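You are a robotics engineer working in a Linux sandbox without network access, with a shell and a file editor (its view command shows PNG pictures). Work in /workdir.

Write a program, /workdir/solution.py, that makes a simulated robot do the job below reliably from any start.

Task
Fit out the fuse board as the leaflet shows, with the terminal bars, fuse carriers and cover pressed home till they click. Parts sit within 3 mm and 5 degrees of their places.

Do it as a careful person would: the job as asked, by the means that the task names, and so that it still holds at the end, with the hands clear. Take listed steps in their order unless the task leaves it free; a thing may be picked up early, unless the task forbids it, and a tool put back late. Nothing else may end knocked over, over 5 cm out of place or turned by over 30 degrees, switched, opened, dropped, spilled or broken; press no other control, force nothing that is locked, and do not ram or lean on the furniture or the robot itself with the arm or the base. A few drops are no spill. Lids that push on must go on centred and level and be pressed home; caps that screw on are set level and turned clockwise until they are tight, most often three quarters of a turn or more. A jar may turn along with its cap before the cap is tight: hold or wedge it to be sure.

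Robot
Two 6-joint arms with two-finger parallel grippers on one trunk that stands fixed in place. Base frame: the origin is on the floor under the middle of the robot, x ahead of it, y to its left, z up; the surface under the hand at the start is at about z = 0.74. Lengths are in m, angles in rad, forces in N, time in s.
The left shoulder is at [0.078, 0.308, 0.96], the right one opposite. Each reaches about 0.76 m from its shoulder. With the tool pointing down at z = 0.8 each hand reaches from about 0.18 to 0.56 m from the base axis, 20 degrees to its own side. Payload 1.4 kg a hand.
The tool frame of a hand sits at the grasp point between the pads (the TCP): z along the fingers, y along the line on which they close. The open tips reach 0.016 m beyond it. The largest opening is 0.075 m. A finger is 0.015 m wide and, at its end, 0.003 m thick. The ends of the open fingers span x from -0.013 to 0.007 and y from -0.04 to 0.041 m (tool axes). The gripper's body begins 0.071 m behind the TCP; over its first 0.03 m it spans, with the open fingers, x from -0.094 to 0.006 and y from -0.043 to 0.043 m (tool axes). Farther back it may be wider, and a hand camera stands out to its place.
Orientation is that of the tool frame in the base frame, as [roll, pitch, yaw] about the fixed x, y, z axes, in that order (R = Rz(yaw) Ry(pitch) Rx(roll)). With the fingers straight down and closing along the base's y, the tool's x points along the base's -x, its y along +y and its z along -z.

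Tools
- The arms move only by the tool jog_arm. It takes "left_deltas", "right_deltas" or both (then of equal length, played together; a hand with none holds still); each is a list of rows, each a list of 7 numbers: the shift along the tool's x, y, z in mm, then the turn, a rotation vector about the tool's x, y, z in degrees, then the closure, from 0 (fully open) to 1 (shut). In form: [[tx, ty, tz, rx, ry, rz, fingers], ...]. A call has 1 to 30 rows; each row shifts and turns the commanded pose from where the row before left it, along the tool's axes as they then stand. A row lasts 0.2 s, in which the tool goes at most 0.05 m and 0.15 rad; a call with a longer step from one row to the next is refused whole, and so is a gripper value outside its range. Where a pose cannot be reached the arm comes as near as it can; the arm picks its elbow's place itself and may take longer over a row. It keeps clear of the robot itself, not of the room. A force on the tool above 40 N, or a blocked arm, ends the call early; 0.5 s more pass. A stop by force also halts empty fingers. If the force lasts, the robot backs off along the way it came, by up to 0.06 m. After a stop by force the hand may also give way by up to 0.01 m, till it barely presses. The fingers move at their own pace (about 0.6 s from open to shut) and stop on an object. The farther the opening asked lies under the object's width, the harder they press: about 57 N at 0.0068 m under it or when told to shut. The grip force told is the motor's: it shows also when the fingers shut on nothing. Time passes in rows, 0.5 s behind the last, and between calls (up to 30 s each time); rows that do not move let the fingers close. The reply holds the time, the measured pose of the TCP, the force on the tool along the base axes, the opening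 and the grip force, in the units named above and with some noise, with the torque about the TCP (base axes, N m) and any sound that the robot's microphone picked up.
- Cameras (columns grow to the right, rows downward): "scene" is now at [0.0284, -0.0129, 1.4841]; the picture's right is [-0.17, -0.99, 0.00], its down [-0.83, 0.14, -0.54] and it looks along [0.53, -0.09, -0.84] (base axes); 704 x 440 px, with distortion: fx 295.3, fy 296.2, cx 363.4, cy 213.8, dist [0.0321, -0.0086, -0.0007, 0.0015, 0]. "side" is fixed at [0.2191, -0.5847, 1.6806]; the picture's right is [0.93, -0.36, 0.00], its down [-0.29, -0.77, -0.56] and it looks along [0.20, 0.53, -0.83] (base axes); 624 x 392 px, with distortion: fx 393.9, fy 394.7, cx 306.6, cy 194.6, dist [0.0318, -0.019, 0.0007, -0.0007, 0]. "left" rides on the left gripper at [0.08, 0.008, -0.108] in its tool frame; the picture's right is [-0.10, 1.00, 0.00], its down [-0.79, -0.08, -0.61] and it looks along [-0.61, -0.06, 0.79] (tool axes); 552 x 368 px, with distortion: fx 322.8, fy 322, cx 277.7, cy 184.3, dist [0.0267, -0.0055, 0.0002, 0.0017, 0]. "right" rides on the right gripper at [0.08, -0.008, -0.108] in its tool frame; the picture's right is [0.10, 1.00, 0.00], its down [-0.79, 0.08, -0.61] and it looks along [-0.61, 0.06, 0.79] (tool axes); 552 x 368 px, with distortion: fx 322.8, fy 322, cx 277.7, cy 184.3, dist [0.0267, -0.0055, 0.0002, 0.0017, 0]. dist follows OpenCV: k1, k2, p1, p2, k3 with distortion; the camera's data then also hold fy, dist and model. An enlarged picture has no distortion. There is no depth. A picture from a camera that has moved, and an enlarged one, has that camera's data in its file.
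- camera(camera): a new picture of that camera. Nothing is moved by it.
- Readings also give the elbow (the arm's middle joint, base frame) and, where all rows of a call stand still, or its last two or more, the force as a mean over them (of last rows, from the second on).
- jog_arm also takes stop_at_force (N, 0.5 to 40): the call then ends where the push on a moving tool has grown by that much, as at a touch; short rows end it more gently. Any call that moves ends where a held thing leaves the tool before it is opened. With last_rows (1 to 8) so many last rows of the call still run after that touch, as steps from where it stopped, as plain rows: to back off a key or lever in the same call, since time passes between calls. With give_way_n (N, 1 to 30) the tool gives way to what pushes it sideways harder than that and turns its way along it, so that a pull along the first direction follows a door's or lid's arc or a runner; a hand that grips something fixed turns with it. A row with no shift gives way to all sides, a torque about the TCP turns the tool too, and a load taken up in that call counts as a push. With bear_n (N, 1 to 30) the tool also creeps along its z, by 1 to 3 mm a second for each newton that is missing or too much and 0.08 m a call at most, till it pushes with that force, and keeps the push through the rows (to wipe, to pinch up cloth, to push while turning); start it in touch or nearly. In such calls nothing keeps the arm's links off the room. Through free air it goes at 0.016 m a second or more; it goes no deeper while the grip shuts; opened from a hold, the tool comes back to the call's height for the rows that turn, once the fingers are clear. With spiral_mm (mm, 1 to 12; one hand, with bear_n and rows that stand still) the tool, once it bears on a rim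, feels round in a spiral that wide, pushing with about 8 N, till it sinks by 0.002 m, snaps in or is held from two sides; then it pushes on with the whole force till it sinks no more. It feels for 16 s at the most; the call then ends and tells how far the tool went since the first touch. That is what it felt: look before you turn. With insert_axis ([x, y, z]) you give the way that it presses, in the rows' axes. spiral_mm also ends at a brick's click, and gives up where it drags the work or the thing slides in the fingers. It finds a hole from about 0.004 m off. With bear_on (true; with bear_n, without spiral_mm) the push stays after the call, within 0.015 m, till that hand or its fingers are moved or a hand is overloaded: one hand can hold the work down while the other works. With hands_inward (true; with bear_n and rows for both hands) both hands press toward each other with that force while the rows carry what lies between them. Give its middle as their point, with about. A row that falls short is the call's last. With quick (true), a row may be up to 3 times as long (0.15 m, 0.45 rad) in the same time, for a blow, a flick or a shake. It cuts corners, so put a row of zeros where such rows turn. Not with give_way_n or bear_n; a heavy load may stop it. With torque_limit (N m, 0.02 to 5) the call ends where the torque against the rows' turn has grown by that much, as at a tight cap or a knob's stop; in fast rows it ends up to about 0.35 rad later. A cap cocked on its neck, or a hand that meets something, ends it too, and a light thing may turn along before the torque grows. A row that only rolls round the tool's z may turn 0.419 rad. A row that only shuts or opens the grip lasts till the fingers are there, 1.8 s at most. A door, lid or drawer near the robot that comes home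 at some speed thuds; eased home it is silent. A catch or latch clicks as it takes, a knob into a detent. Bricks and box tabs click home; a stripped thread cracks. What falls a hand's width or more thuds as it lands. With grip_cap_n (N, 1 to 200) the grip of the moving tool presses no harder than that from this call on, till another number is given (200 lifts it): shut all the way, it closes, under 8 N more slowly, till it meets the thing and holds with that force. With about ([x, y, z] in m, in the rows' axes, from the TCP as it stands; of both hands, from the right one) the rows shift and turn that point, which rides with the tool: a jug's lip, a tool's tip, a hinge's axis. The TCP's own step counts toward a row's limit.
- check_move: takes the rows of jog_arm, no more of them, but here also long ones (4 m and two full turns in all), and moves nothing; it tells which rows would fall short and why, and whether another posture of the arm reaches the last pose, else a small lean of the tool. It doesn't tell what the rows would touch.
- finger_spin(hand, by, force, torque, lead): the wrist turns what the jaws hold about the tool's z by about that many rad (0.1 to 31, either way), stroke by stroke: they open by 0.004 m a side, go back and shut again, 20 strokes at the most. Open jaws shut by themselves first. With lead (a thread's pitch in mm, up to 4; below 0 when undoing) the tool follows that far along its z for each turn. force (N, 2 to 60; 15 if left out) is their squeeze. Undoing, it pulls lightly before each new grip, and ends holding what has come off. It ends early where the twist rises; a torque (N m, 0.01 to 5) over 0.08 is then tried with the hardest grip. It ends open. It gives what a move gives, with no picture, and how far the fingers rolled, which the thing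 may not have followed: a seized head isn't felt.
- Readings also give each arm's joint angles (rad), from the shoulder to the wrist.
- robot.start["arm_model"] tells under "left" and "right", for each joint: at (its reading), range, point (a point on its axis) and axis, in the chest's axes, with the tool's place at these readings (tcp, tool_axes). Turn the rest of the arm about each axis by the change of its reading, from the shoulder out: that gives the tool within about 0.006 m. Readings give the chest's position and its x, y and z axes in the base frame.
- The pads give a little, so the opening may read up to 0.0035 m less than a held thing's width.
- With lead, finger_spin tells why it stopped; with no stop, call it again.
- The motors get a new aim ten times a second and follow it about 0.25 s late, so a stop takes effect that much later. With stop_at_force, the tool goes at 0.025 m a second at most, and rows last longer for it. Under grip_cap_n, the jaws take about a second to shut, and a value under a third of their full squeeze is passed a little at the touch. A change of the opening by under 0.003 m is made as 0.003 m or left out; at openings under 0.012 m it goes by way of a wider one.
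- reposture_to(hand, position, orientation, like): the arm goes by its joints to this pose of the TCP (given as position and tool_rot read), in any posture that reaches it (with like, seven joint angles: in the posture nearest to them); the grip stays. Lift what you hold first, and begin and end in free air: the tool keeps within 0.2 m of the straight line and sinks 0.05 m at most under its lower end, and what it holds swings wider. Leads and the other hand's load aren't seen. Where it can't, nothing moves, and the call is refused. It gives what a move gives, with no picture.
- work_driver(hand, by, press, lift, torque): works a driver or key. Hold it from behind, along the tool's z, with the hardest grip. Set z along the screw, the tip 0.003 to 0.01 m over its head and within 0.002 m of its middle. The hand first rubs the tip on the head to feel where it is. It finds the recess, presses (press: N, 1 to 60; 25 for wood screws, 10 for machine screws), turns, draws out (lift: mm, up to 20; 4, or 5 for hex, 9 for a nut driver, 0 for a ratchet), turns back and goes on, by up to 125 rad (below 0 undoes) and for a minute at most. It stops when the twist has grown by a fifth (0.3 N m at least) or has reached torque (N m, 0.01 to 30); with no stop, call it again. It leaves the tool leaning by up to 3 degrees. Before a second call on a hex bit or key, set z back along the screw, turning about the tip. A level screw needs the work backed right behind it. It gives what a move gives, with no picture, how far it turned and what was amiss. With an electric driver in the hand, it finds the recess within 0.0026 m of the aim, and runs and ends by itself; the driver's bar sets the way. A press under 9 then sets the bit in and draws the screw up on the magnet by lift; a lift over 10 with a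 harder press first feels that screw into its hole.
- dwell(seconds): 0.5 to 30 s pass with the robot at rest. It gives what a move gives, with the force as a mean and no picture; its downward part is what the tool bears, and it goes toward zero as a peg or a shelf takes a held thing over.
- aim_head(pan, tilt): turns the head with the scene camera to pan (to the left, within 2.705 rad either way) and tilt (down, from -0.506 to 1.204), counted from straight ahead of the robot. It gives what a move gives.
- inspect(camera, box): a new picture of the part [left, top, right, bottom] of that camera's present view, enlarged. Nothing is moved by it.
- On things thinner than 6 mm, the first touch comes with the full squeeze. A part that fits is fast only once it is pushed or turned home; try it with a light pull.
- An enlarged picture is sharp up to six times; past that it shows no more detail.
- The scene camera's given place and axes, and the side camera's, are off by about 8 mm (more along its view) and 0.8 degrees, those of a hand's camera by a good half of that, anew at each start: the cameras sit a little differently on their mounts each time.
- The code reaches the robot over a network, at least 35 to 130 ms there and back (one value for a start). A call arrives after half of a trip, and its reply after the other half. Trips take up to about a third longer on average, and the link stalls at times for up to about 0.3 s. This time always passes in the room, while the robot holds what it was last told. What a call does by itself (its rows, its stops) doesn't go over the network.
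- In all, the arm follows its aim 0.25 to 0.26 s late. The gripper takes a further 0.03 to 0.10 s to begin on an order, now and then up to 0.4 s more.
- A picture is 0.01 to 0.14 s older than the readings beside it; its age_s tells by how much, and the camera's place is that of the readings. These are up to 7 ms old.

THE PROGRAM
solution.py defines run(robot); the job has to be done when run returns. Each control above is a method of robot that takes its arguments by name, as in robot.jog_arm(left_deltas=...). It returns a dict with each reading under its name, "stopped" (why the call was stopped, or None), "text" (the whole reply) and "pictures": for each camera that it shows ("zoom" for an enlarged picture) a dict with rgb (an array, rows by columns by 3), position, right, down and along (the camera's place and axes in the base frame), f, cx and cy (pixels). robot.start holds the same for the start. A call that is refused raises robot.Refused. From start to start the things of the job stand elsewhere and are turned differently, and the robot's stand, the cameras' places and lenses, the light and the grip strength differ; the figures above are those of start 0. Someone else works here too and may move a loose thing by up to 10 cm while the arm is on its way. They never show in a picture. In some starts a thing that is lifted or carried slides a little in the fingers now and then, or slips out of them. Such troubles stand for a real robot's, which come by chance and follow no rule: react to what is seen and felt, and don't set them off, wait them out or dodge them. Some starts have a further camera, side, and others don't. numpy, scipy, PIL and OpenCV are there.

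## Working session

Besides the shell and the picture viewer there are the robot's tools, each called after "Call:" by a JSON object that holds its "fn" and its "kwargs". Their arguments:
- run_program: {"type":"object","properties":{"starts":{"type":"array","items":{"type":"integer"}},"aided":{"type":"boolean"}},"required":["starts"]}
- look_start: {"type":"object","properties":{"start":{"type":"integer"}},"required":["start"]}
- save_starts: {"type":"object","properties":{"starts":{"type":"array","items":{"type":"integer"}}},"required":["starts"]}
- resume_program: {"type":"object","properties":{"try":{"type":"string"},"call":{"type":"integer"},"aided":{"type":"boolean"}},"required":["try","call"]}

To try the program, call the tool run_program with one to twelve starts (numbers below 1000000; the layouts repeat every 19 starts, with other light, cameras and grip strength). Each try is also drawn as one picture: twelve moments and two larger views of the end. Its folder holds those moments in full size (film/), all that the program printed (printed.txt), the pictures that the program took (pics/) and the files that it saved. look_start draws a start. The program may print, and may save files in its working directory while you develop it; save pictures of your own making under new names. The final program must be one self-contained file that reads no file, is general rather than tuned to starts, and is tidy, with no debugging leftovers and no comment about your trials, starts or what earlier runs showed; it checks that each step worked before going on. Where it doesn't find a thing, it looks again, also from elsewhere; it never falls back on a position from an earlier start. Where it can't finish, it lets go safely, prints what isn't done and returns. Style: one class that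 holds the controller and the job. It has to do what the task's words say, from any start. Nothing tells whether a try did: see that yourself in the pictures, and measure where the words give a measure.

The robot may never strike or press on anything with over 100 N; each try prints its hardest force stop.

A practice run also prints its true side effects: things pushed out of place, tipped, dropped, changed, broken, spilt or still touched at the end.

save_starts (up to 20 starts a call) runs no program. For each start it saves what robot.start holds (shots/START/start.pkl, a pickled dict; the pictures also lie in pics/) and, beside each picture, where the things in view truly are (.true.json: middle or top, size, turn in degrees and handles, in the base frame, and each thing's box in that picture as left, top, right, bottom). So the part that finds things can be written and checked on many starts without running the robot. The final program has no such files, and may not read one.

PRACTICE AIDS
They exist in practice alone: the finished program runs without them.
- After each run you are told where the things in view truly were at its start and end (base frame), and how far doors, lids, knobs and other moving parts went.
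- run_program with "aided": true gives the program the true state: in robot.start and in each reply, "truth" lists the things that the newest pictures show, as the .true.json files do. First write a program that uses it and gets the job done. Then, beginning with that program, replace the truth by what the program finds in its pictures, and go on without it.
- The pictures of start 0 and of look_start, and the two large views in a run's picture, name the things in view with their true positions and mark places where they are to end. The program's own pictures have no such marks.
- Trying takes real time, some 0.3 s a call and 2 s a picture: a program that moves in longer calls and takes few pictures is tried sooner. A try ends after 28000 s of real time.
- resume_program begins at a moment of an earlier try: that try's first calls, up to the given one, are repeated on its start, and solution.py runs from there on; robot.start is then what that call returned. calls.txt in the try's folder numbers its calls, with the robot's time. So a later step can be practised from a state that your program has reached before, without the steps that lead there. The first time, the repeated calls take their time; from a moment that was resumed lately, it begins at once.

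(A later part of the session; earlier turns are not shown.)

View /workdir/tmp/a.png

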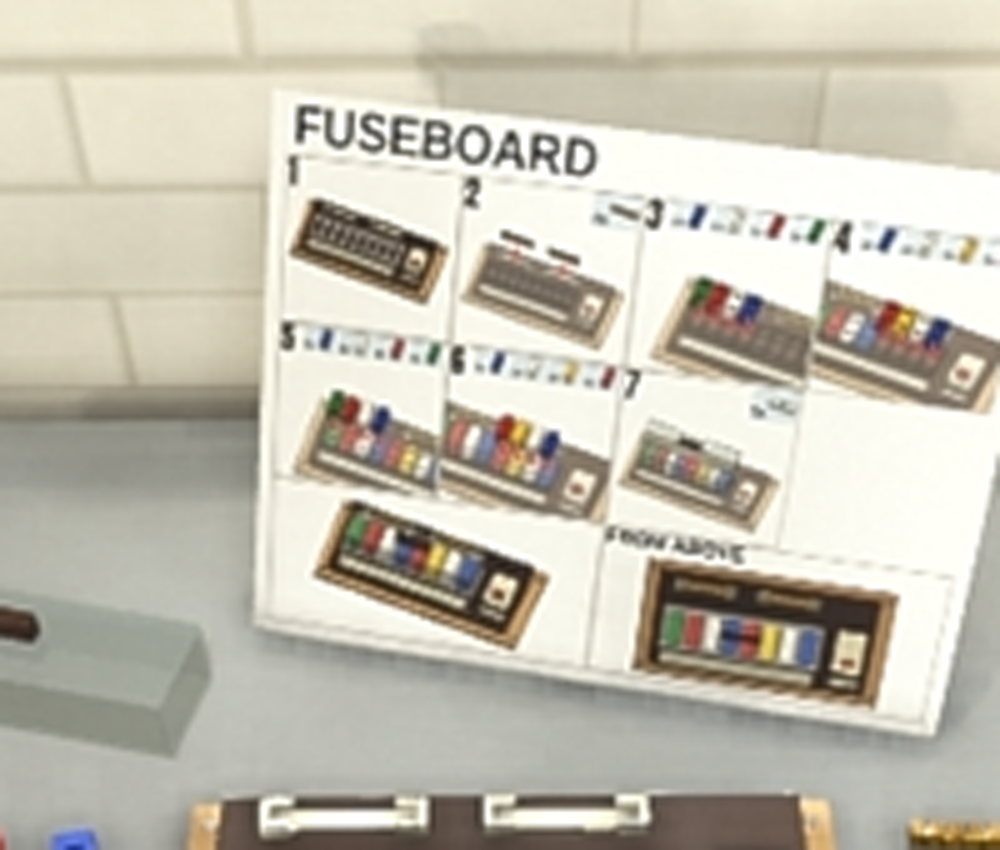

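```bash
cd /workdir && ls && wc -l src/*.py
```

```text
build.py
devbase.py
exp.py
kin.py
main.py
n.sh
pics
resume.py
runs
shots
show.py
solution.py
src
start0
tmp
util.py
vis.py
visdev.py
   85 src/a_head.py
  102 src/b_models.py
  251 src/c_vision.py
   97 src/d_find.py
   55 src/dev.py
  162 src/e_arm.py
  599 src/f_job.py
 1351 total
```

```bash
cd /workdir && cat src/a_head.py src/b_models.py src/c_vision.py
```

```text
"""Fits out the fuse board: terminal bars, shields, fuse carriers and cover, in the leaflet's order.

The head camera finds the board and the loose parts. The hand cameras then fit box models of
the board and the parts to their pictures, which guides each grip and each insertion and
teaches the program how far the soft arms are from their readings.
Lengths are in mm and poses are 4x4 matrices, in the base frame unless said otherwise.
"""
from contextlib import suppress
from itertools import product
from types import SimpleNamespace as Record

import cv2
import numpy as np
from scipy.optimize import least_squares
from scipy.spatial.transform import Rotation

TABLE_Z = 740.0


# ---------------------------------------------------------------- poses

def turn(vector):
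    return cv2.Rodrigues(np.array(vector, float))[0]


def frame(position=(0, 0, 0), axes=None):
    pose = np.eye(4)
    pose[:3, 3] = position
    if axes is not None:
        pose[:3, :3] = axes
    return pose


def spin(x=0.0, y=0.0, z=0.0):
    """A pure turn by a rotation vector in degrees."""
    return frame(axes=turn(np.radians([x, y, z])))


def raised(pose, height):
    return frame((0, 0, height)) @ pose


def inverse(pose):
    return frame(-pose[:3, :3].T @ pose[:3, 3], pose[:3, :3].T)


def apply(pose, points):
    return np.asarray(points, float) @ pose[:3, :3].T + pose[:3, 3]


def step(twist):
    return frame(twist[:3], turn(twist[3:]))


def between(a, b):
    """The shift and the rotation vector that lead from pose a to pose b, in a's axes."""
    axes = a[:3, :3].T
    return np.r_[axes @ (b[:3, 3] - a[:3, 3]), Rotation.from_matrix(axes @ b[:3, :3]).as_rotvec()]


def spread(shift, degrees):
    """Covariance of a pose from its standard deviations."""
    return np.diag(np.r_[np.broadcast_to(shift, 3), np.radians(np.broadcast_to(degrees, 3))] ** 2)


def carried(cov, pose):
    """The covariance of a frame with this pose, expressed in the frame that the pose is given in."""
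    adjoint = np.kron(np.eye(2), pose[:3, :3])
    adjoint[:3, 3:] = np.cross(pose[:3, 3], pose[:3, :3].T).T
    return adjoint @ cov @ adjoint.T


def heading(pose):
    return np.degrees(np.arctan2(pose[1, 0], pose[0, 0]))


def levelled(pose, height=None):
    """A pose with the same heading but no tilt, at the same or a given height."""
    return frame((*pose[:2, 3], pose[2, 3] if height is None else height)) @ spin(z=heading(pose))


def cheapest(plans):
    return min(filter(None, plans), key=lambda plan: plan.cost, default=None)


# ---------------------------------------------------------------- what the things look like

RGB = dict(table=(155, 160, 152), wood=(185, 145, 85), housing=(75, 58, 52), frame=(45, 30, 25),
           cream=(225, 220, 185), paper=(240, 238, 215), brass=(205, 160, 55), brown=(75, 45, 35),
           green=(40, 130, 50), red=(190, 35, 30), white=(235, 235, 225), blue=(40, 60, 170),
           yellow=(225, 190, 30), clear=(125, 138, 132))
WAY_COLOURS = ("green", "red", "white", "blue", "red", "yellow", "white", "blue")

# The board's frame: x to the right, y away from the robot, z up from the table.
WAYS_X, WAYS_Y, WAY_PITCH, WAYS_TOP = -30.0, -12.6, 28.0, 45.9
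CLIPS_X, CLIPS_Y, CLIPS_TOP = (-90.0, 30.0), 52.3, 45.5
HOUSING_TOP, POCKET_FLOOR = 35.5, 41.0

# A part's frame stands under the middle of its body, and the fingers close along its x.
# size: the body (the cover's handle), which begins at the height `base`; tip: the fingertips'
# height in a grip; below: how far it reaches under its frame; lean: the most that the hand may
# lean while fitting it; weight: in N; entry: the height over its seat at which it clears all
# rims; caught: the height under which it has surely entered.
KINDS = dict(
    bar=Record(size=(10.0, 80.0, 14.0), base=0.0, radius=0.3, tip=5.0, below=0.0,
               lean=45, weight=0.8, entry=7.0, caught=3.3, pushes=(9, 14, 20)),
    shield=Record(size=(22.0, 52.0, 14.0), base=0.0, radius=0.0, tip=6.5, below=0.0,
                  lean=40, weight=0.1, entry=7.0, caught=3.3, pushes=()),
    carrier=Record(size=(20.0, 46.0, 22.0), base=0.0, radius=1.5, tip=8.0, below=16.0,
                   lean=52, weight=0.2, entry=16.0, caught=13.0, pushes=(11, 17)),
    cover=Record(size=(60.5, 9.5, 16.5), base=45.0, radius=1.0, tip=48.0, below=0.0,
                 lean=30, weight=0.6, entry=41.5, caught=6.0, pushes=(9, 15)))
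COVER_SIZE = (237.0, 68.0, 45.0)
RACK_TOP = 24.0


def block(x, y, z, size, colour, radius=0.0, weight=1.0):
    """A box that stands on the point x, y, z; its weight tells how much its edges count in a fit."""
    span = [(x - size[0] / 2, x + size[0] / 2), (y - size[1] / 2, y + size[1] / 2), (z, z + size[2])]
    return span, RGB[colour], radius, weight


def solid(blocks):
    span, colour, radius, weight = (np.array(column, float) for column in zip(*blocks))
    return Record(span=span, colour=colour, radius=radius, weight=weight)


def corners(model):
    return np.concatenate([model.span[:, (0, 1, 2), sides] for sides in product((0, 1), repeat=3)])


def part_blocks(kind, colour):
    shape = KINDS[kind]
    blocks = [block(0, 0, shape.base, shape.size, colour, shape.radius)]
    if kind == "carrier":
        blocks += [block(0, y, -shape.below, (6, 2, shape.below), "brass", weight=0) for y in (-14, 14)]
    if kind == "cover":
        blocks.append(block(0, 0, 0, COVER_SIZE, "clear", weight=0))
    return blocks


def board_blocks():
    top = HOUSING_TOP
    blocks = [block(0, 0, 0, (360.7, 170.1, 11.3), "wood"),
              block(0, 0, 8, (318.6, 142.7, top - 8), "housing", 2),
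              block(WAYS_X, -57.7, top, (224, 18.2, 0.1), "paper"),
              block(128, -54.7, top, (42.3, 10.2, 0.1), "paper"),
              block(128, -9.8, top - 3, (39.9, 60.1, 15.2), "cream", 2),
              block(128, -16, top + 12, (18, 12, 10), "red", 1, 0),
              block(WAYS_X, WAYS_Y, top, (229.2, 59.4, WAYS_TOP - top), "frame", weight=0.3)]
    for x in CLIPS_X:
        blocks.append(block(x, CLIPS_Y, top, (83.4, 11, 2.9), "cream"))
        for end in (-1, 1):
            blocks.append(block(x + end * 43.1, CLIPS_Y, top, (2.8, 19, CLIPS_TOP - top), "cream"))
            blocks += [block(x + end * 34.8, CLIPS_Y + side * 8.1, top, (13.8, 2.8, CLIPS_TOP - top), "cream")
                       for side in (-1, 1)]
    return blocks


def seats():
    """The parts' places on the board, in the leaflet's order and with the numbers of its steps."""
    def seat(number, name, kind, colour, position, yaw=0):
        return Record(step=number, name=name, kind=kind, colour=colour, pose=frame(position) @ spin(z=yaw),
                      filled=False, done=False)
    ways = [(n, colour, WAYS_X + WAY_PITCH * (n - 3.5)) for n, colour in enumerate(WAY_COLOURS)]
    return ([seat(2, f"terminal bar {n + 1}", "bar", "brass", (x, CLIPS_Y, HOUSING_TOP + 2.9), 90)
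             for n, x in enumerate(CLIPS_X)]
            + [seat(3 + n // 4, f"{colour} shield of way {n + 1}", "shield", colour, (x, WAYS_Y, POCKET_FLOOR))
               for n, colour, x in ways]
            + [seat(5 + n // 4, f"{colour} carrier of way {n + 1}", "carrier", colour, (x, WAYS_Y, POCKET_FLOOR + 14))
               for n, colour, x in ways]
            + [seat(7, "cover", "cover", "brown", (WAYS_X, WAYS_Y, HOUSING_TOP))])


def top_of(kind):
    return KINDS[kind].base + KINDS[kind].size[2]


# The hand in its tool frame. A finger is two convex pieces, with y counted from its pad.
FINGER = (np.array([(6, 0, 15.5), (6, 3, 15.5), (-6, 0, 15.5), (-6, 3, 15.5),
                    (6, 0, -12), (6, 8, -12), (-33, 0, -12)]),
          np.array([(6, 0, -12), (6, 8, -12), (-33, 0, -12),
                    (9, 25, -58), (9, 25, -75), (-80, -1, -60), (6, 0, -75)]))
APEX = np.array([6, 1.67, 15.5])
FULL_OPENING = 75.0


# ---------------------------------------------------------------- pictures and model fitting

EDGES = np.array([(a, b, c, i, j) for a, b, c in ((0, 1, 2), (1, 2, 0), (2, 0, 1))
                  for i in (0, 1) for j in (0, 1)])


def make_view(picture):
    """An enlarged picture with its camera's told pose and a mask of the pixels that may be used."""
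    rgb = picture["rgb"]
    axes = Rotation.from_matrix(np.stack([picture[key] for key in ("right", "down", "along")], 1))
    return Record(rgb=cv2.GaussianBlur(rgb.astype(np.float32), (0, 0), 0.7), size=np.array(rgb.shape[1::-1]),
                  f=picture["f"], centre=np.array([picture["cx"], picture["cy"]]),
                  told=frame(np.array(picture["position"]) * 1000, axes.as_matrix()),
                  free=np.ones(rgb.shape[:2], np.uint8))


def project(view, points):
    return view.f * points[..., :2] / np.maximum(points[..., 2:], 1.0) + view.centre


def rays(view, pixels):
    flat = (np.asarray(pixels, float) - view.centre) / view.f
    return np.concatenate([flat, np.ones_like(flat[..., :1])], -1)


def on_plane(view, camera, pixels, height):
    """Where the pixels' rays meet the level plane at this height."""
    along = rays(view, pixels) @ camera[:3, :3].T
    return camera[:3, 3] + along * (height - camera[2, 3]) / np.minimum(along[..., 2:], -1e-3)


def sample(image, pixels):
    pixels = pixels.astype(np.float32)
    return cv2.remap(image, pixels[..., 0], pixels[..., 1], cv2.INTER_LINEAR, borderMode=cv2.BORDER_REPLICATE)


def tinted(colours):
    """Colours with their brightness played down, since shade changes it more than the hue."""
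    colours = np.asarray(colours, np.float32)
    return colours - 0.6 * colours.mean(-1, keepdims=True)


def usable(view, pixels):
    whole = np.round(pixels).astype(np.int32)
    inside = np.clip(whole, 2, np.int32(view.size - 3))
    return (whole == inside).all(-1) & (view.free[inside[..., 1], inside[..., 0]] > 0)


def hide(view, points, margin):
    """Bars the outline of these points (camera frame), grown by some pixels, from use."""
    hull = cv2.convexHull(np.round(project(view, points)).astype(np.int32))
    cv2.fillConvexPoly(view.free, hull, 0)
    cv2.polylines(view.free, [hull], True, 0, 2 * int(margin) + 1)


def hide_hand(view, tool, opening):
    margin = 1.5 + view.f / 110
    for piece, side in product(FINGER, (-1, 1)):
        hide(view, apply(tool, (piece + (0, opening / 2, 0)) * (1, side, 1)), margin)
    hide(view, apply(tool, list(product([9], (-90, 90), (-63, -120)))), margin)


def cast(scene, directions):
    """What each ray meets among (model, pose) pairs: depth, colour, face axis, model and box number."""
    count = len(directions)
    hit = Record(depth=np.full(count, np.inf), colour=np.tile(np.array(RGB["table"], float), (count, 1)),
                 face=np.full(count, 2), model=np.full(count, -1), box=np.full(count, -1))
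    for number, (model, pose) in enumerate(scene):
        along = directions @ pose[:3, :3]
        along = np.where(np.abs(along) < 1e-9, 1e-9, along)[:, None]
        low, high = ((model.span[:, :, end] - inverse(pose)[:3, 3]) / along for end in (0, 1))
        near = np.minimum(low, high)
        depth = near.max(2)
        depth = np.where((depth <= np.maximum(low, high).min(2)) & (depth > 0), depth, np.inf)
        ray = np.flatnonzero(depth.min(1) < hit.depth)
        box = depth[ray].argmin(1)
        hit.depth[ray], hit.colour[ray] = depth[ray, box], model.colour[box]
        hit.face[ray], hit.model[ray], hit.box[ray] = near[ray, box].argmax(1), number, box
    hit.shaded = hit.colour * np.where(hit.face == 2, 1.0, 0.8)[:, None]
    return hit


def edge_axes(view, pose, points, directions):
    """The pixels of points on a model's edges, with the edges' tangents and normals there."""
    pixels = project(view, apply(pose, points))
    tangent = project(view, apply(pose, points + 0.1 * directions)) - pixels
    tangent /= np.linalg.norm(tangent, axis=1)[:, None] + 1e-12
    return pixels, tangent, tangent[:, ::-1] * (-1, 1)


def outline(view, model, pose, others, creases):
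    """Points on the model's edges that should show, with the change of colour expected across them."""
    eye = inverse(pose)[:3, 3]
    marks = [np.empty((0, 3))]
    for box, (edge, (a, b, c, i, j)) in product(np.flatnonzero(model.weight > 0), enumerate(EDGES)):
        span, radius = model.span[box], model.radius[box]
        facing = int((eye[b] - span[b, i]) * (2 * i - 1) > 0) + int((eye[c] - span[c, j]) * (2 * j - 1) > 0)
        if facing == 0 or (facing == 2 and (radius > 0.6 or not creases)):
            continue
        line = np.empty((40, 3))
        line[:, a], line[:, b], line[:, c] = np.linspace(*span[a] + (radius, -radius), 40), span[b, i], span[c, j]
        seen = apply(pose, line)
        pixels = project(view, seen)
        near = (seen[:, 2] > 10) & (np.abs(pixels - view.size / 2) < 0.6 * view.size).all(1)
        run = np.r_[0, np.cumsum(np.linalg.norm(np.diff(pixels, axis=0), axis=1) * (near[1:] & near[:-1]))]
        at = np.interp(np.arange(2.5, run[-1] - 2, 4.0), run, line[:, a])
        marks.append(np.c_[np.full(len(at), box), np.full(len(at), edge), at])
    box, edge, at = np.concatenate(marks).T
    box, n = box.astype(int), np.arange(len(at))
    a, b, c, i, j = EDGES[edge.astype(int)].T
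    points, along, inward = np.zeros((3, len(at), 3))
    points[n, a], points[n, b], points[n, c] = at, model.span[box, b, i], model.span[box, c, j]
    along[n, a], inward[n, b], inward[n, c] = 1, 1 - 2 * i, 1 - 2 * j
    pixels, _, normal = edge_axes(view, pose, points, along)
    far_left, left, right, far_right = (cast([(model, pose), *others], rays(view, pixels + side * normal))
                                        for side in (-2.0, -0.3, 0.3, 2.0))
    crease = (far_left.colour == far_right.colour).all(1)
    keep = (usable(view, pixels)
            & (((left.model == 0) & (left.box == box)) | ((right.model == 0) & (right.box == box)))
            & (np.minimum(left.depth, right.depth) > apply(pose, points)[:, 2] * (1 - 4 / view.f) - 0.3)
            & (left.colour == far_left.colour).all(1) & (right.colour == far_right.colour).all(1)
            & (~crease | ((far_left.face != far_right.face) & creases)))
    outward = np.cross(along, points - eye)
    outward *= (-np.sign((outward * inward).sum(1)) / np.linalg.norm(outward, axis=1))[:, None]
    points += model.radius[box][:, None] * (inward + outward)
    return Record(points=points[keep], along=along[keep], change=(far_right.shaded - far_left.shaded)[keep],
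                  crease=crease[keep], weight=model.weight[box][keep])


def find_edges(view, pose, marks, reach):
    """The picture's edge nearest to each mark, within some pixels: its place, normal and strength."""
    pixels, tangent, normal = edge_axes(view, pose, marks.points, marks.along)
    offsets = np.arange(-reach - 2, reach + 2.1, 0.5)
    across = pixels[:, None] + offsets[None, :, None] * normal[:, None]
    profile = sum(sample(view.rgb, across + k * tangent[:, None]) for k in (-1.2, 0, 1.2)) / 3
    change, offsets = profile[:, 4:] - profile[:, :-4], offsets[2:-2]
    expected = marks.change / (np.linalg.norm(marks.change, axis=1)[:, None] + 1e-6)
    size = np.linalg.norm(change, axis=2)
    response = np.where(marks.crease[:, None], size, (change * expected[:, None]).sum(2))
    response *= usable(view, across[:, 2:-2])
    before, here, after = response[:, :-2], response[:, 1:-1], response[:, 2:]
    peak = (here >= before) & (here > after) & (before != 0) & (after != 0)
    score = (peak * np.maximum(here, 0) ** 1.5 / (size[:, 1:-1] + 1e-6)
             * np.exp(-0.5 * (offsets[1:-1] / (0.8 * reach + 1)) ** 2))
    best = np.arange(len(score)), score.argmax(1)
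    bend = np.minimum(before[best] - 2 * here[best] + after[best], -1e-6)
    offset = offsets[1:-1][best[1]] + 0.5 * np.clip(0.5 * (before[best] - after[best]) / bend, -1, 1)
    return pixels + offset[:, None] * normal, normal, np.clip((here[best] - 5) / 25, 0, 1) * (score[best] > 0)


def fit_edges(view, model, pose, prior, cov, others=(), reaches=(6, 4, 3, 2)):
    """Refines a pose (camera frame); gives it with its covariance and the share of edges that agree."""
    information = np.linalg.inv(cov)
    for reach in reaches:
        marks = outline(view, model, pose, others, reach <= 3)
        if (~marks.crease).sum() < 8:
            return Record(pose=pose, cov=cov, quality=0.0)
        found, normal, strength = find_edges(view, pose, marks, reach)
        for round_ in range(5):
            seen = apply(pose, marks.points)
            miss = ((found - project(view, seen)) * normal).sum(1)
            slope = np.c_[normal, -(normal * seen[:, :2]).sum(1) / seen[:, 2]] * view.f / seen[:, 2:] @ pose[:3, :3]
            slope = np.c_[slope, np.cross(marks.points, slope)]
            scale = max(0.5, reach * (0.6 - 0.09 * round_))
            weight = strength * marks.weight / (2 * scale * (1 + (miss / scale) ** 2)) ** 2
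            total = (slope.T * weight) @ slope + information
            pose = pose @ step(np.linalg.solve(total, slope.T @ (weight * miss) - information @ between(prior, pose)))
    agree = (np.abs(miss) < 1.2) & (strength > 0.1)
    return Record(pose=pose, cov=np.linalg.inv(total), quality=agree[~marks.crease].mean())


def colour_marks(view, model, pose, others, rng):
    """Points on and beside the model, most of them near its edges, with their expected colours."""
    ends = corners(model)[np.tile(model.weight > 0, 8)]
    seen = apply(pose, ends)
    pixels, pad = project(view, seen), 12 * view.f / max(np.median(seen[:, 2]), 60)
    low, high = np.maximum(pixels.min(0) - pad, -0.15 * view.size), np.minimum(pixels.max(0) + pad, 1.15 * view.size)
    if (high - low < 8).any():
        return None
    cell = np.sqrt(np.prod(high - low) / 9000)
    grid = np.stack(np.meshgrid(*(np.arange(a, b, cell) for a, b in zip(low, high))), -1)
    directions = rays(view, grid.reshape(-1, 2))
    hit = cast([(model, pose), *others], directions)
    points = np.where((hit.model >= 0)[:, None], apply(inverse(pose), directions * np.minimum(hit.depth, 1e4)[:, None]),
                      on_plane(view, inverse(pose), grid.reshape(-1, 2), ends[:, 2].min()))
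    beside = np.linalg.norm((points - np.clip(points, ends.min(0), ends.max(0)))[:, :2], axis=1) < 12
    image = hit.shaded.reshape(*grid.shape[:2], 3)
    contrast = np.linalg.norm(image - cv2.GaussianBlur(image, (0, 0), 3), axis=2).ravel()
    chance = (np.minimum(contrast, 30) + 4) * beside
    if np.count_nonzero(chance) < 30:
        return None
    chosen = rng.choice(len(points), min(500, np.count_nonzero(chance)), replace=False, p=chance / chance.sum())
    return points[chosen], hit.shaded[chosen]


def search_pose(view, model, prior, cov, others=(), tries=1200):
    """Cross-entropy search around a prior pose, scored by how expected and seen colours correlate."""
    rng = np.random.default_rng(0)
    mean, scatter = np.zeros(6), cov
    for round_ in range(5):
        if round_ in (0, 2):
            marks = colour_marks(view, model, prior @ step(mean), others, rng)
            if marks is None:
                return prior, 0.0
        twists = rng.multivariate_normal(mean, scatter, tries * (1 if round_ else 2), method="eigh")
        twists[0] = mean
        axes = prior[:3, :3] @ Rotation.from_rotvec(twists[:, 3:]).as_matrix()
        points = np.float32(marks[0]) @ np.float32(axes.transpose(0, 2, 1))
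        pixels = np.float32(project(view, points + np.float32(apply(prior, twists[:, :3]))[:, None]))
        blurred = cv2.GaussianBlur(tinted(view.rgb), (0, 0), np.clip(0.12 * np.median(pixels.std(0)), 1, 6))
        used = usable(view, pixels)[..., None].astype(np.float32)
        count = used.sum(1, keepdims=True) + 1e-3
        seen, wanted = sample(blurred, pixels), tinted(marks[1])[None]
        seen, wanted = (used * (colours - (used * colours).sum(1, keepdims=True) / count) for colours in (seen, wanted))
        match = (seen * wanted).sum((1, 2)) / np.sqrt((seen ** 2).sum((1, 2)) * (wanted ** 2).sum((1, 2)) + 1e-3)
        match *= np.minimum(1, count.ravel() / (0.7 * np.median(count) + 10))
        score = match - 0.004 * ((twists @ np.linalg.inv(cov)) * twists).sum(1)
        best = np.argsort(-score)[:30]
        mean = np.average(twists[best], 0, np.exp((score[best] - score[best[0]]) / 0.03))
        scatter = 1.3 * np.cov(twists[best].T) + 0.002 * cov
    return prior @ step(mean), match[best[0]]


def locate(view, model, prior, cov, others=(), tries=1200):
    """A model's pose in the camera's frame: a coarse search by colour, then a fit to the edges."""
    pose, match = search_pose(view, model, prior, cov, others, tries)
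    fit = fit_edges(view, model, pose, prior, 2 * cov, others)
    fit.match = match
    return fit


def find_apex(view, pixel):
    """The topmost point of the dark fingertip that is expected near this pixel, or None."""
    zoom = 4 * view.f / 323
    reach = int(6.5 * zoom)
    patch = cv2.getRectSubPix(view.rgb, (2 * reach + 1,) * 2, tuple(map(float, pixel)))
    grey = cv2.resize(patch, None, fx=4, fy=4, interpolation=cv2.INTER_CUBIC).max(2)
    dark, light = np.percentile(grey, 3), np.median(grey[:len(grey) // 2])
    _, labels, stats, _ = cv2.connectedComponentsWithStats((grey < (dark + light) / 2).astype(np.uint8))
    rising = [n for n, (_, top, _, height, _) in enumerate(stats)
              if n and top > 0 and top + height == len(grey) and height > 4 * zoom]
    if light < dark + 45 or not rising:
        return None
    finger = max(rising, key=lambda n: stats[n, 4])
    top = stats[finger, 1]
    columns = np.nonzero(labels[top:top + int(3 * zoom)] == finger)[1]
    if np.ptp(columns) > 9 * zoom:
        return None
    return pixel - reach + np.array([columns.mean() + 0.5, top]) / 4 - 0.5
```

```bash
cd /workdir && cat src/d_find.py src/e_arm.py src/dev.py
```

```text
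# ---------------------------------------------------------------- finding things on the table

MAP_X, MAP_Y, CELL = (240, 860), (-640, 640), 2.0


def table_map(views, camera):
    """The table as seen from straight above, pieced together from pictures of one camera."""
    x, y = np.meshgrid(np.arange(*MAP_X, CELL), np.arange(*MAP_Y, CELL))
    points = np.dstack([x, y, np.full(x.shape, TABLE_Z + 8)])
    pixels = [project(view, apply(inverse(camera), points)) for view in views]
    source = np.argmin([np.abs(p / view.size - 0.5).max(2) for p, view in zip(pixels, views)], 0)
    image = np.choose(source[..., None], [sample(view.rgb, p) for p, view in zip(pixels, views)])
    image *= (RGB["table"] / np.median(image, (0, 1))).astype(np.float32)
    hue, saturation, value = cv2.split(cv2.cvtColor(image, cv2.COLOR_RGB2HSV))
    grounds = dict(table=(saturation < 0.17) & (value > 80) & (value < 215),
                   wood=(np.abs(hue - 35) < 10) & (saturation > 0.25) & (saturation < 0.75))
    return Record(image=tinted(image), grounds=grounds, points=points, source=source, views=views, camera=camera)


def contrasts(chart, size, ground):
    """For each heading of a rectangle: how its colour differs from this ground around it, all over the map."""
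    reach = int((np.hypot(*size) / 2 + 20) / CELL)
    x, y = np.meshgrid(*[np.arange(-reach, reach + 1) * CELL] * 2)
    power = (chart.image ** 2).sum(2)
    result = {}
    for yaw in range(0, 180, 12):
        c, s = np.cos(np.radians(yaw)), np.sin(np.radians(yaw))
        outside = np.maximum(np.abs(c * x + s * y) - size[0] / 2, np.abs(c * y - s * x) - size[1] / 2)
        body, band = (mask.astype(np.float32) / mask.sum() for mask in (outside < 0, np.abs(outside - 10) < 3))
        inner, outer = cv2.filter2D(chart.image, -1, body), cv2.filter2D(chart.image, -1, band)
        scatter = cv2.filter2D(power, -1, (body + band) / 2) - (((inner + outer) / 2) ** 2).sum(2)
        share = np.minimum(cv2.filter2D(chart.grounds[ground].astype(np.float32), -1, band) / 0.5, 1)
        result[yaw] = (inner - outer) * (share / (2 * np.sqrt(np.maximum(scatter, 0) + 9)))[..., None]
    return result


def spots(chart, contrast, colour, ground, count):
    """The places that look most like a rectangle of this colour on that ground: point, heading and view."""
    direction = tinted(RGB[colour]) - tinted(RGB[ground])
    scores = np.array([layer @ direction for layer in contrast.values()]) / np.linalg.norm(direction)
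    best = scores.max(0)
    for _ in range(count):
        cell = np.unravel_index(best.argmax(), best.shape)
        if best[cell] < 0.3:
            return
        yield chart.points[cell], list(contrast)[scores[:, cell[0], cell[1]].argmax()], chart.views[chart.source[cell]]
        best[np.linalg.norm(chart.points - chart.points[cell], axis=2) < 28] = 0


def make_thing(kind, colour, pose, ground="table"):
    """A loose part; its model also holds the rack's rail if it stands in one."""
    rail = [block(0, 0, -RACK_TOP, (64, 52, RACK_TOP - 0.5), "wood", weight=0),
            block(0, 0, -RACK_TOP, (64, 66, 8), "wood", weight=0)] if ground == "wood" else []
    return Record(kind=kind, colour=colour, pose=pose, ground=ground, model=solid(part_blocks(kind, colour) + rail))


def find_parts(chart, wanted):
    """The upright parts on the map, as many of each (kind, colour) as the list names at most."""
    eye, found = chart.camera[:3, 3], []
    for kind, shape in KINDS.items():
        ground, height = ("wood", RACK_TOP) if kind == "carrier" else ("table", 0.0)
        colours = [colour for name, colour in wanted if name == kind]
        contrast = contrasts(chart, np.maximum(shape.size[:2], 14), ground) if colours else None
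        for colour in sorted(set(colours)):
            for point, yaw, view in spots(chart, contrast, colour, ground, colours.count(colour) + 3):
                middle = TABLE_Z + height + shape.base + shape.size[2] / 2
                x, y, _ = eye + (point - eye) * (middle - eye[2]) / (point[2] - eye[2])
                thing = make_thing(kind, colour, frame((x, y, TABLE_Z + height)) @ spin(z=yaw), ground)
                fit = locate(view, thing.model, inverse(chart.camera) @ thing.pose,
                             spread((4, 4, 0.3), (0.1, 0.1, 8)), tries=300)
                thing.pose, thing.spot, thing.score = chart.camera @ fit.pose, point, fit.match + 0.5 * fit.quality
                thing.info = (round(float(fit.match), 2), round(float(fit.quality), 2)) #DEV
                if fit.match > 0.45 and fit.quality > 0.3:
                    found.append(thing)
    things, missing = [], list(wanted)
    for thing in sorted(found, key=lambda thing: -thing.score):
        if (thing.kind, thing.colour) in missing and all(np.linalg.norm(thing.spot - t.spot) > 20 for t in things):
            things.append(thing)
            missing.remove((thing.kind, thing.colour))
    chart.found = found #DEV
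    return things


def find_board(view):
    """The board's rough pose from a picture of the whole table: the dark patch of its size."""
    chart, model, fits = table_map([view], view.told), solid(board_blocks()), []
    dark = chart.image.mean(2) < 0.65 * tinted(RGB["table"]).mean()
    for patch in cv2.findContours(dark.astype(np.uint8), cv2.RETR_EXTERNAL, cv2.CHAIN_APPROX_SIMPLE)[0]:
        (column, row), sides, angle = cv2.minAreaRect(patch)
        if np.abs(np.sort(sides) * CELL - (160, 330)).max() < 50:
            for yaw in angle + np.array([0, 180]) + 90 * (sides[0] < sides[1]):
                pose = frame((MAP_X[0] + column * CELL - 12, MAP_Y[0] + row * CELL, TABLE_Z)) @ spin(z=yaw)
                fits.append(search_pose(view, model, inverse(view.told) @ pose, spread((12, 12, 8), (1, 1, 3))))
    pose, match = max(fits, key=lambda fit: fit[1], default=(None, 0.0))
    return view.told @ pose if match > 0.5 else None


# ---------------------------------------------------------------- arm kinematics

JOINTS = [0, 1, 3, 4, 5, 6]
STIFFNESS = np.array([75, 75, 75, 12, 12, 12]) * 1000.0    # N mm per rad
MOST_GIVE = np.radians(7.5)    # a joint that trails its aim by much more counts as blocked
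ELBOW_STRAIGHT = np.radians(14)

# An arm's errors: joint offsets, sag under gravity, the arm's base and its tool.
ERROR_MEAN = np.r_[np.zeros(6), np.radians([0, 0.7, 0, 1.8, 2, 0]), np.zeros(12)]
ERROR_SPREAD = np.r_[np.radians([1, 1.2, 1.2, 2, 2, 2]), np.radians([0.01, 0.7, 0.7, 1.2, 1.5, 0.5]),
                     14, 14, 6, np.radians([0.6, 0.6, 0.8]), 1.5, 1.5, 1.5, np.radians([0.4, 0.4, 0.4])]
ERROR_DRIFT = 0.01 * ERROR_SPREAD + np.r_[np.zeros(12), 0.4, 0.4, 0.5, np.zeros(9)]


def make_arm(name, start):
    model = start["arm_model"][name]
    chest = frame(np.array(start["chest position"]) * 1000,
                  Rotation.from_matrix(np.array(start["chest axes"]).T).as_matrix())
    axes = np.array(model["axis"])[JOINTS] @ chest[:3, :3].T
    tool_axes = Rotation.from_matrix(np.array(model["tool_axes"]).T).as_matrix()
    low, high = np.array(model["range"])[JOINTS].T
    low[2] = ELBOW_STRAIGHT
    return Record(name=name, side=1 if name == "left" else -1, low=low, high=high,
                  at=np.array(model["at"])[JOINTS], axes=axes / np.linalg.norm(axes, axis=1)[:, None],
                  points=apply(chest, np.array(model["point"])[JOINTS] * 1000),
                  home=chest @ frame(np.array(model["tcp"]) * 1000, tool_axes),
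                  error=ERROR_MEAN.copy(), cov=np.diag(ERROR_SPREAD ** 2),
                  trim=np.zeros(3), closure=0.0, held=None)


def forward(arm, joints):
    """The tool's pose as it would be read at these joint angles, and its Jacobian."""
    pose, points, axes = np.eye(4), np.empty((6, 3)), np.empty((6, 3))
    for n, (point, axis, angle) in enumerate(zip(arm.points, arm.axes, joints - arm.at)):
        points[n], axes[n] = apply(pose, point), pose[:3, :3] @ axis
        turned = turn(axis * angle)
        pose = pose @ frame(point - turned @ point, turned)
    pose = pose @ arm.home
    return pose, np.r_[np.cross(axes, pose[:3, 3] - points).T, axes.T]


def solve(arm, target, joints=None):
    """Joint angles within the ranges that come nearest to a pose, and the miss in mm."""
    if joints is None:
        towards = target[:3, 3] - arm.points[0]
        joints = np.array([np.arctan2(towards[1], towards[0]) * arm.axes[0, 2], 1.0, 1.2, 0.5, 1.57, 0.0])
    scale = np.array([1, 1, 1, 200, 200, 200])
    for _ in range(25):
        pose, jacobian = forward(arm, joints)
        miss = (between(pose, target).reshape(2, 3) @ pose[:3, :3].T).ravel() * scale
        if np.linalg.norm(miss) < 0.01:
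            break
        jacobian = jacobian * scale[:, None]
        change = np.linalg.solve(jacobian.T @ jacobian + 30 * np.eye(6), jacobian.T @ miss)
        joints = np.clip(joints + change * min(1, 0.4 / np.abs(change).max()), arm.low, arm.high)
    return joints, np.linalg.norm(miss)


def give(arm, joints, force, lever):
    """How far the joints' aims must lead for a push with this force at this offset from the tool."""
    return forward(arm, joints)[1].T @ np.r_[force, np.cross(lever, force)] / STIFFNESS


def bent(arm, joints, error):
    """How far the joints truly are from their readings."""
    pose, jacobian = forward(arm, joints)
    weight_at = pose[:3, :3] @ (-40, 0, -110)
    lever = -(jacobian[2] + np.cross(jacobian[3:].T, weight_at)[:, 2])
    return error[:6] + error[6:12] * lever / 300


def base_shift(arm, error):
    return frame(arm.points[0]) @ step(error[12:18]) @ frame(-arm.points[0])


def true_pose(arm, joints, error=None):
    error = arm.error if error is None else error
    return base_shift(arm, error) @ forward(arm, joints + bent(arm, joints, error))[0] @ step(error[18:])


def joints_for(arm, target):
    """The joint readings that truly put the tool at this pose, and their room to the ranges in degrees."""
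    joints, miss = solve(arm, inverse(base_shift(arm, arm.error)) @ target @ inverse(step(arm.error[18:])))
    joints = joints - bent(arm, joints - bent(arm, joints, arm.error), arm.error)
    return joints, np.degrees(np.minimum(joints - arm.low, arm.high - joints).min()) if miss < 0.1 else -miss


def error_slopes(arm):
    """How the tool's present pose, in its own axes, changes with each of the arm's errors."""
    pose = true_pose(arm, arm.joints)
    return np.array([between(pose, true_pose(arm, arm.joints, arm.error + nudge)) / 1e-4
                     for nudge in 1e-4 * np.eye(len(arm.error))]).T


def learn(arm, seen, cov):
    """Kalman update of the arm's errors from a sighting of its tool's pose."""
    slopes = error_slopes(arm)
    arm.cov = arm.cov + np.diag(ERROR_DRIFT ** 2)
    gain = arm.cov @ slopes.T @ np.linalg.inv(slopes @ arm.cov @ slopes.T + cov + spread(0.7, 0.15))
    arm.error = arm.error + gain @ between(true_pose(arm, arm.joints), seen)
    arm.cov = arm.cov - gain @ slopes @ arm.cov


def tool_doubt(arm):
    """Covariance of the tool's true pose, in its own axes."""
    slopes = error_slopes(arm)
    return slopes @ arm.cov @ slopes.T + spread(1.0, 0.25)


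def pointing(position, yaw=0.0, lean=0.0):
    """A tool pose with the fingers down, leant away from its camera and turned about the vertical."""
    return frame(position) @ spin(z=yaw) @ spin(y=180 - lean)


def grasp(kind, lean, flip=0.0, roll=0.0, skew=0.0):
    """The tool's pose in a part's frame. With roll or skew the closing fingers have to turn the part."""
    shape = KINDS[kind]
    pose = spin(z=flip) @ spin(y=roll) @ spin(z=skew) @ pointing((0, 0, 0), 90, lean)
    tips = apply(pose, list(product((-6, 6), (-shape.size[0] / 2, shape.size[0] / 2), [APEX[2]])))
    pinch = apply(pose, (np.clip(lean / 10, -2, 2), 0, 12))
    return frame((-pinch[0], -pinch[1], shape.tip - tips[:, 2].min())) @ pose


def hook(lean, flip, behind):
    """The shut hand's pose in a part's frame, leant across the part with its tips just behind it."""
    pose = spin(y=-lean) @ pointing((0, 0, 0), 90)
    return spin(z=flip) @ frame(np.array([behind, 0, 4]) - apply(pose, (0, 0, APEX[2]))) @ pose


def poking(point, yaw, lean):
    """The shut hand's pose with the lowest edge of its tips on a point."""
    pose = pointing((0, 0, 0), yaw, lean)
    return frame(point - apply(pose, (np.clip(lean, -6, 6), 0, APEX[2]))) @ pose


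def hand_points(opening):
    """Points on the fingers, the gripper's body and the camera, in the tool frame."""
    points = [(x, side * (opening / 2 + y), APEX[2] - up)
              for up in np.r_[0:30:4, 30:80:10] for x in np.linspace(-6 - up, 6, 4 + int(up / 8))
              for y in (0, 3 + 0.18 * up + 0.2 * max(up - 28, 0)) for side in (-1, 1)]
    body = product(np.linspace(-94, 6, 7), np.linspace(-43, 43, 6), (-71, -101))
    camera = product((60, 80, 100), (-26, -9, 9, 26), (-128, -108, -88))
    return np.array([*points, *body, *camera])


def surface_points(model):
    return np.concatenate([list(product(*(np.linspace(*side, int(np.ptp(side) / 10) + 2) for side in span)))
                           for span in model.span])


def clearance(points, obstacles):
    """The least distance of points from the boxes of (model, pose) pairs, up to 30; below zero inside one."""
    least = 30.0
    for model, pose in obstacles:
        local = apply(inverse(pose), points)
        low, high = model.span[:, :, 0], model.span[:, :, 1]
        near = local[(np.maximum(low.min(0) - local, local - high.max(0)) < max(least, 0)).all(1), None]
        outside = np.maximum(low - near, near - high)
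        least = (np.linalg.norm(np.maximum(outside, 0), axis=2) + np.minimum(outside.max(2), 0)).min(initial=least)
    return least


import pickle, time, traceback
DEG = np.array([1, 1, 1, 57.3, 57.3, 57.3])
LOG = Record(n=0, clock=0.0, fits=[], calls=[], lines=[], states={})
def note(*a):
    f = lambda x: ('[' + ' '.join(f'{v:.1f}' for v in x) + ']' if isinstance(x, np.ndarray) else f'{x:.2f}' if isinstance(x, (float, np.floating)) else str(x))
    LOG.lines.append(f'{LOG.n:4d} {LOG.clock:5.0f} ' + ' '.join(map(f, a)))
class Proxy:
    def __init__(s, robot): s._r = robot; s.start = robot.start; s.Refused = robot.Refused
    def __getattr__(s, name):
        def f(**k):
            LOG.n += 1
            r = getattr(s._r, name)(**k)
            if 'clock' in r:
                LOG.clock = r['clock']
                LOG.calls.append((LOG.n, name, k, {a: b for a, b in r.items() if a not in ('pictures', 'text')}))
                odd = [l for l in r['text'].split('\n') if not l.startswith(('left_', 'right_', 'clock', 'chest', 'head pan', 'left joints', 'right joints', 'stops so far', 'truth'))]
                if odd: note('TEXT', ' / '.join(odd)[:300])
            elif 'pictures' in r: r['pictures']['zoom']['call'] = LOG.n
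            return r
        return f
_make_view, _locate = make_view, locate
def make_view(p):
    v = _make_view(p); v.call = p.get('call'); return v
def locate(view, model, prior, cov, others=(), tries=1200):
    fit = _locate(view, model, prior, cov, others, tries)
    if tries != 300: LOG.fits.append(dict(call=view.call, free=cv2.imencode('.png', view.free)[1], model=model, prior=prior, cov=cov, others=others, tries=tries, fit=fit, line=len(LOG.lines)))
    return fit
def checkpoint(job):
    LOG.states[LOG.n] = pickle.dumps({k: v if k != 'whole' else Record(f=v.f, centre=v.centre, told=v.told) for k, v in vars(job).items() if k not in ('robot', 'prepare')})
_fill = FuseBoardJob.fill
def fill(self, seat):
    self.send(self.arms[0], still=1); checkpoint(self); note('checkpoint'); return _fill(self, seat)
FuseBoardJob.fill = fill
_push = FuseBoardJob.push_home
def push_home(self, seat):
    self.send(self.arms[0], still=1); checkpoint(self); note('checkpoint'); return _push(self, seat)
FuseBoardJob.push_home = push_home
def script(job): job.run()
RESUME = None
def run(robot):
    try:
        if RESUME:
            import base64, zlib
            job = FuseBoardJob.__new__(FuseBoardJob); vars(job).update(pickle.loads(zlib.decompress(base64.b64decode(RESUME[1])))); job.robot = Proxy(robot); LOG.n = RESUME[0]
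            job.prepare = lambda: None
            job.loose = [make_thing(t.kind, t.colour, t.pose, t.ground) for t in job.loose]
            old = job.seats; job.seats = seats()
            for a, b in zip(old, job.seats): b.filled = a.filled; b.done = getattr(a, 'done', a.filled)
        else: job = FuseBoardJob(Proxy(robot))
        script(job)
    except Exception:
        note(traceback.format_exc()); print(traceback.format_exc()[-600:])
    finally:
        import resource; note('cpu', time.process_time(), 'MB', resource.getrusage(0).ru_maxrss / 1000)
        open('notes.txt', 'w').write('\n'.join(LOG.lines) + '\n'); pickle.dump(LOG, open('log.pkl', 'wb'))
```

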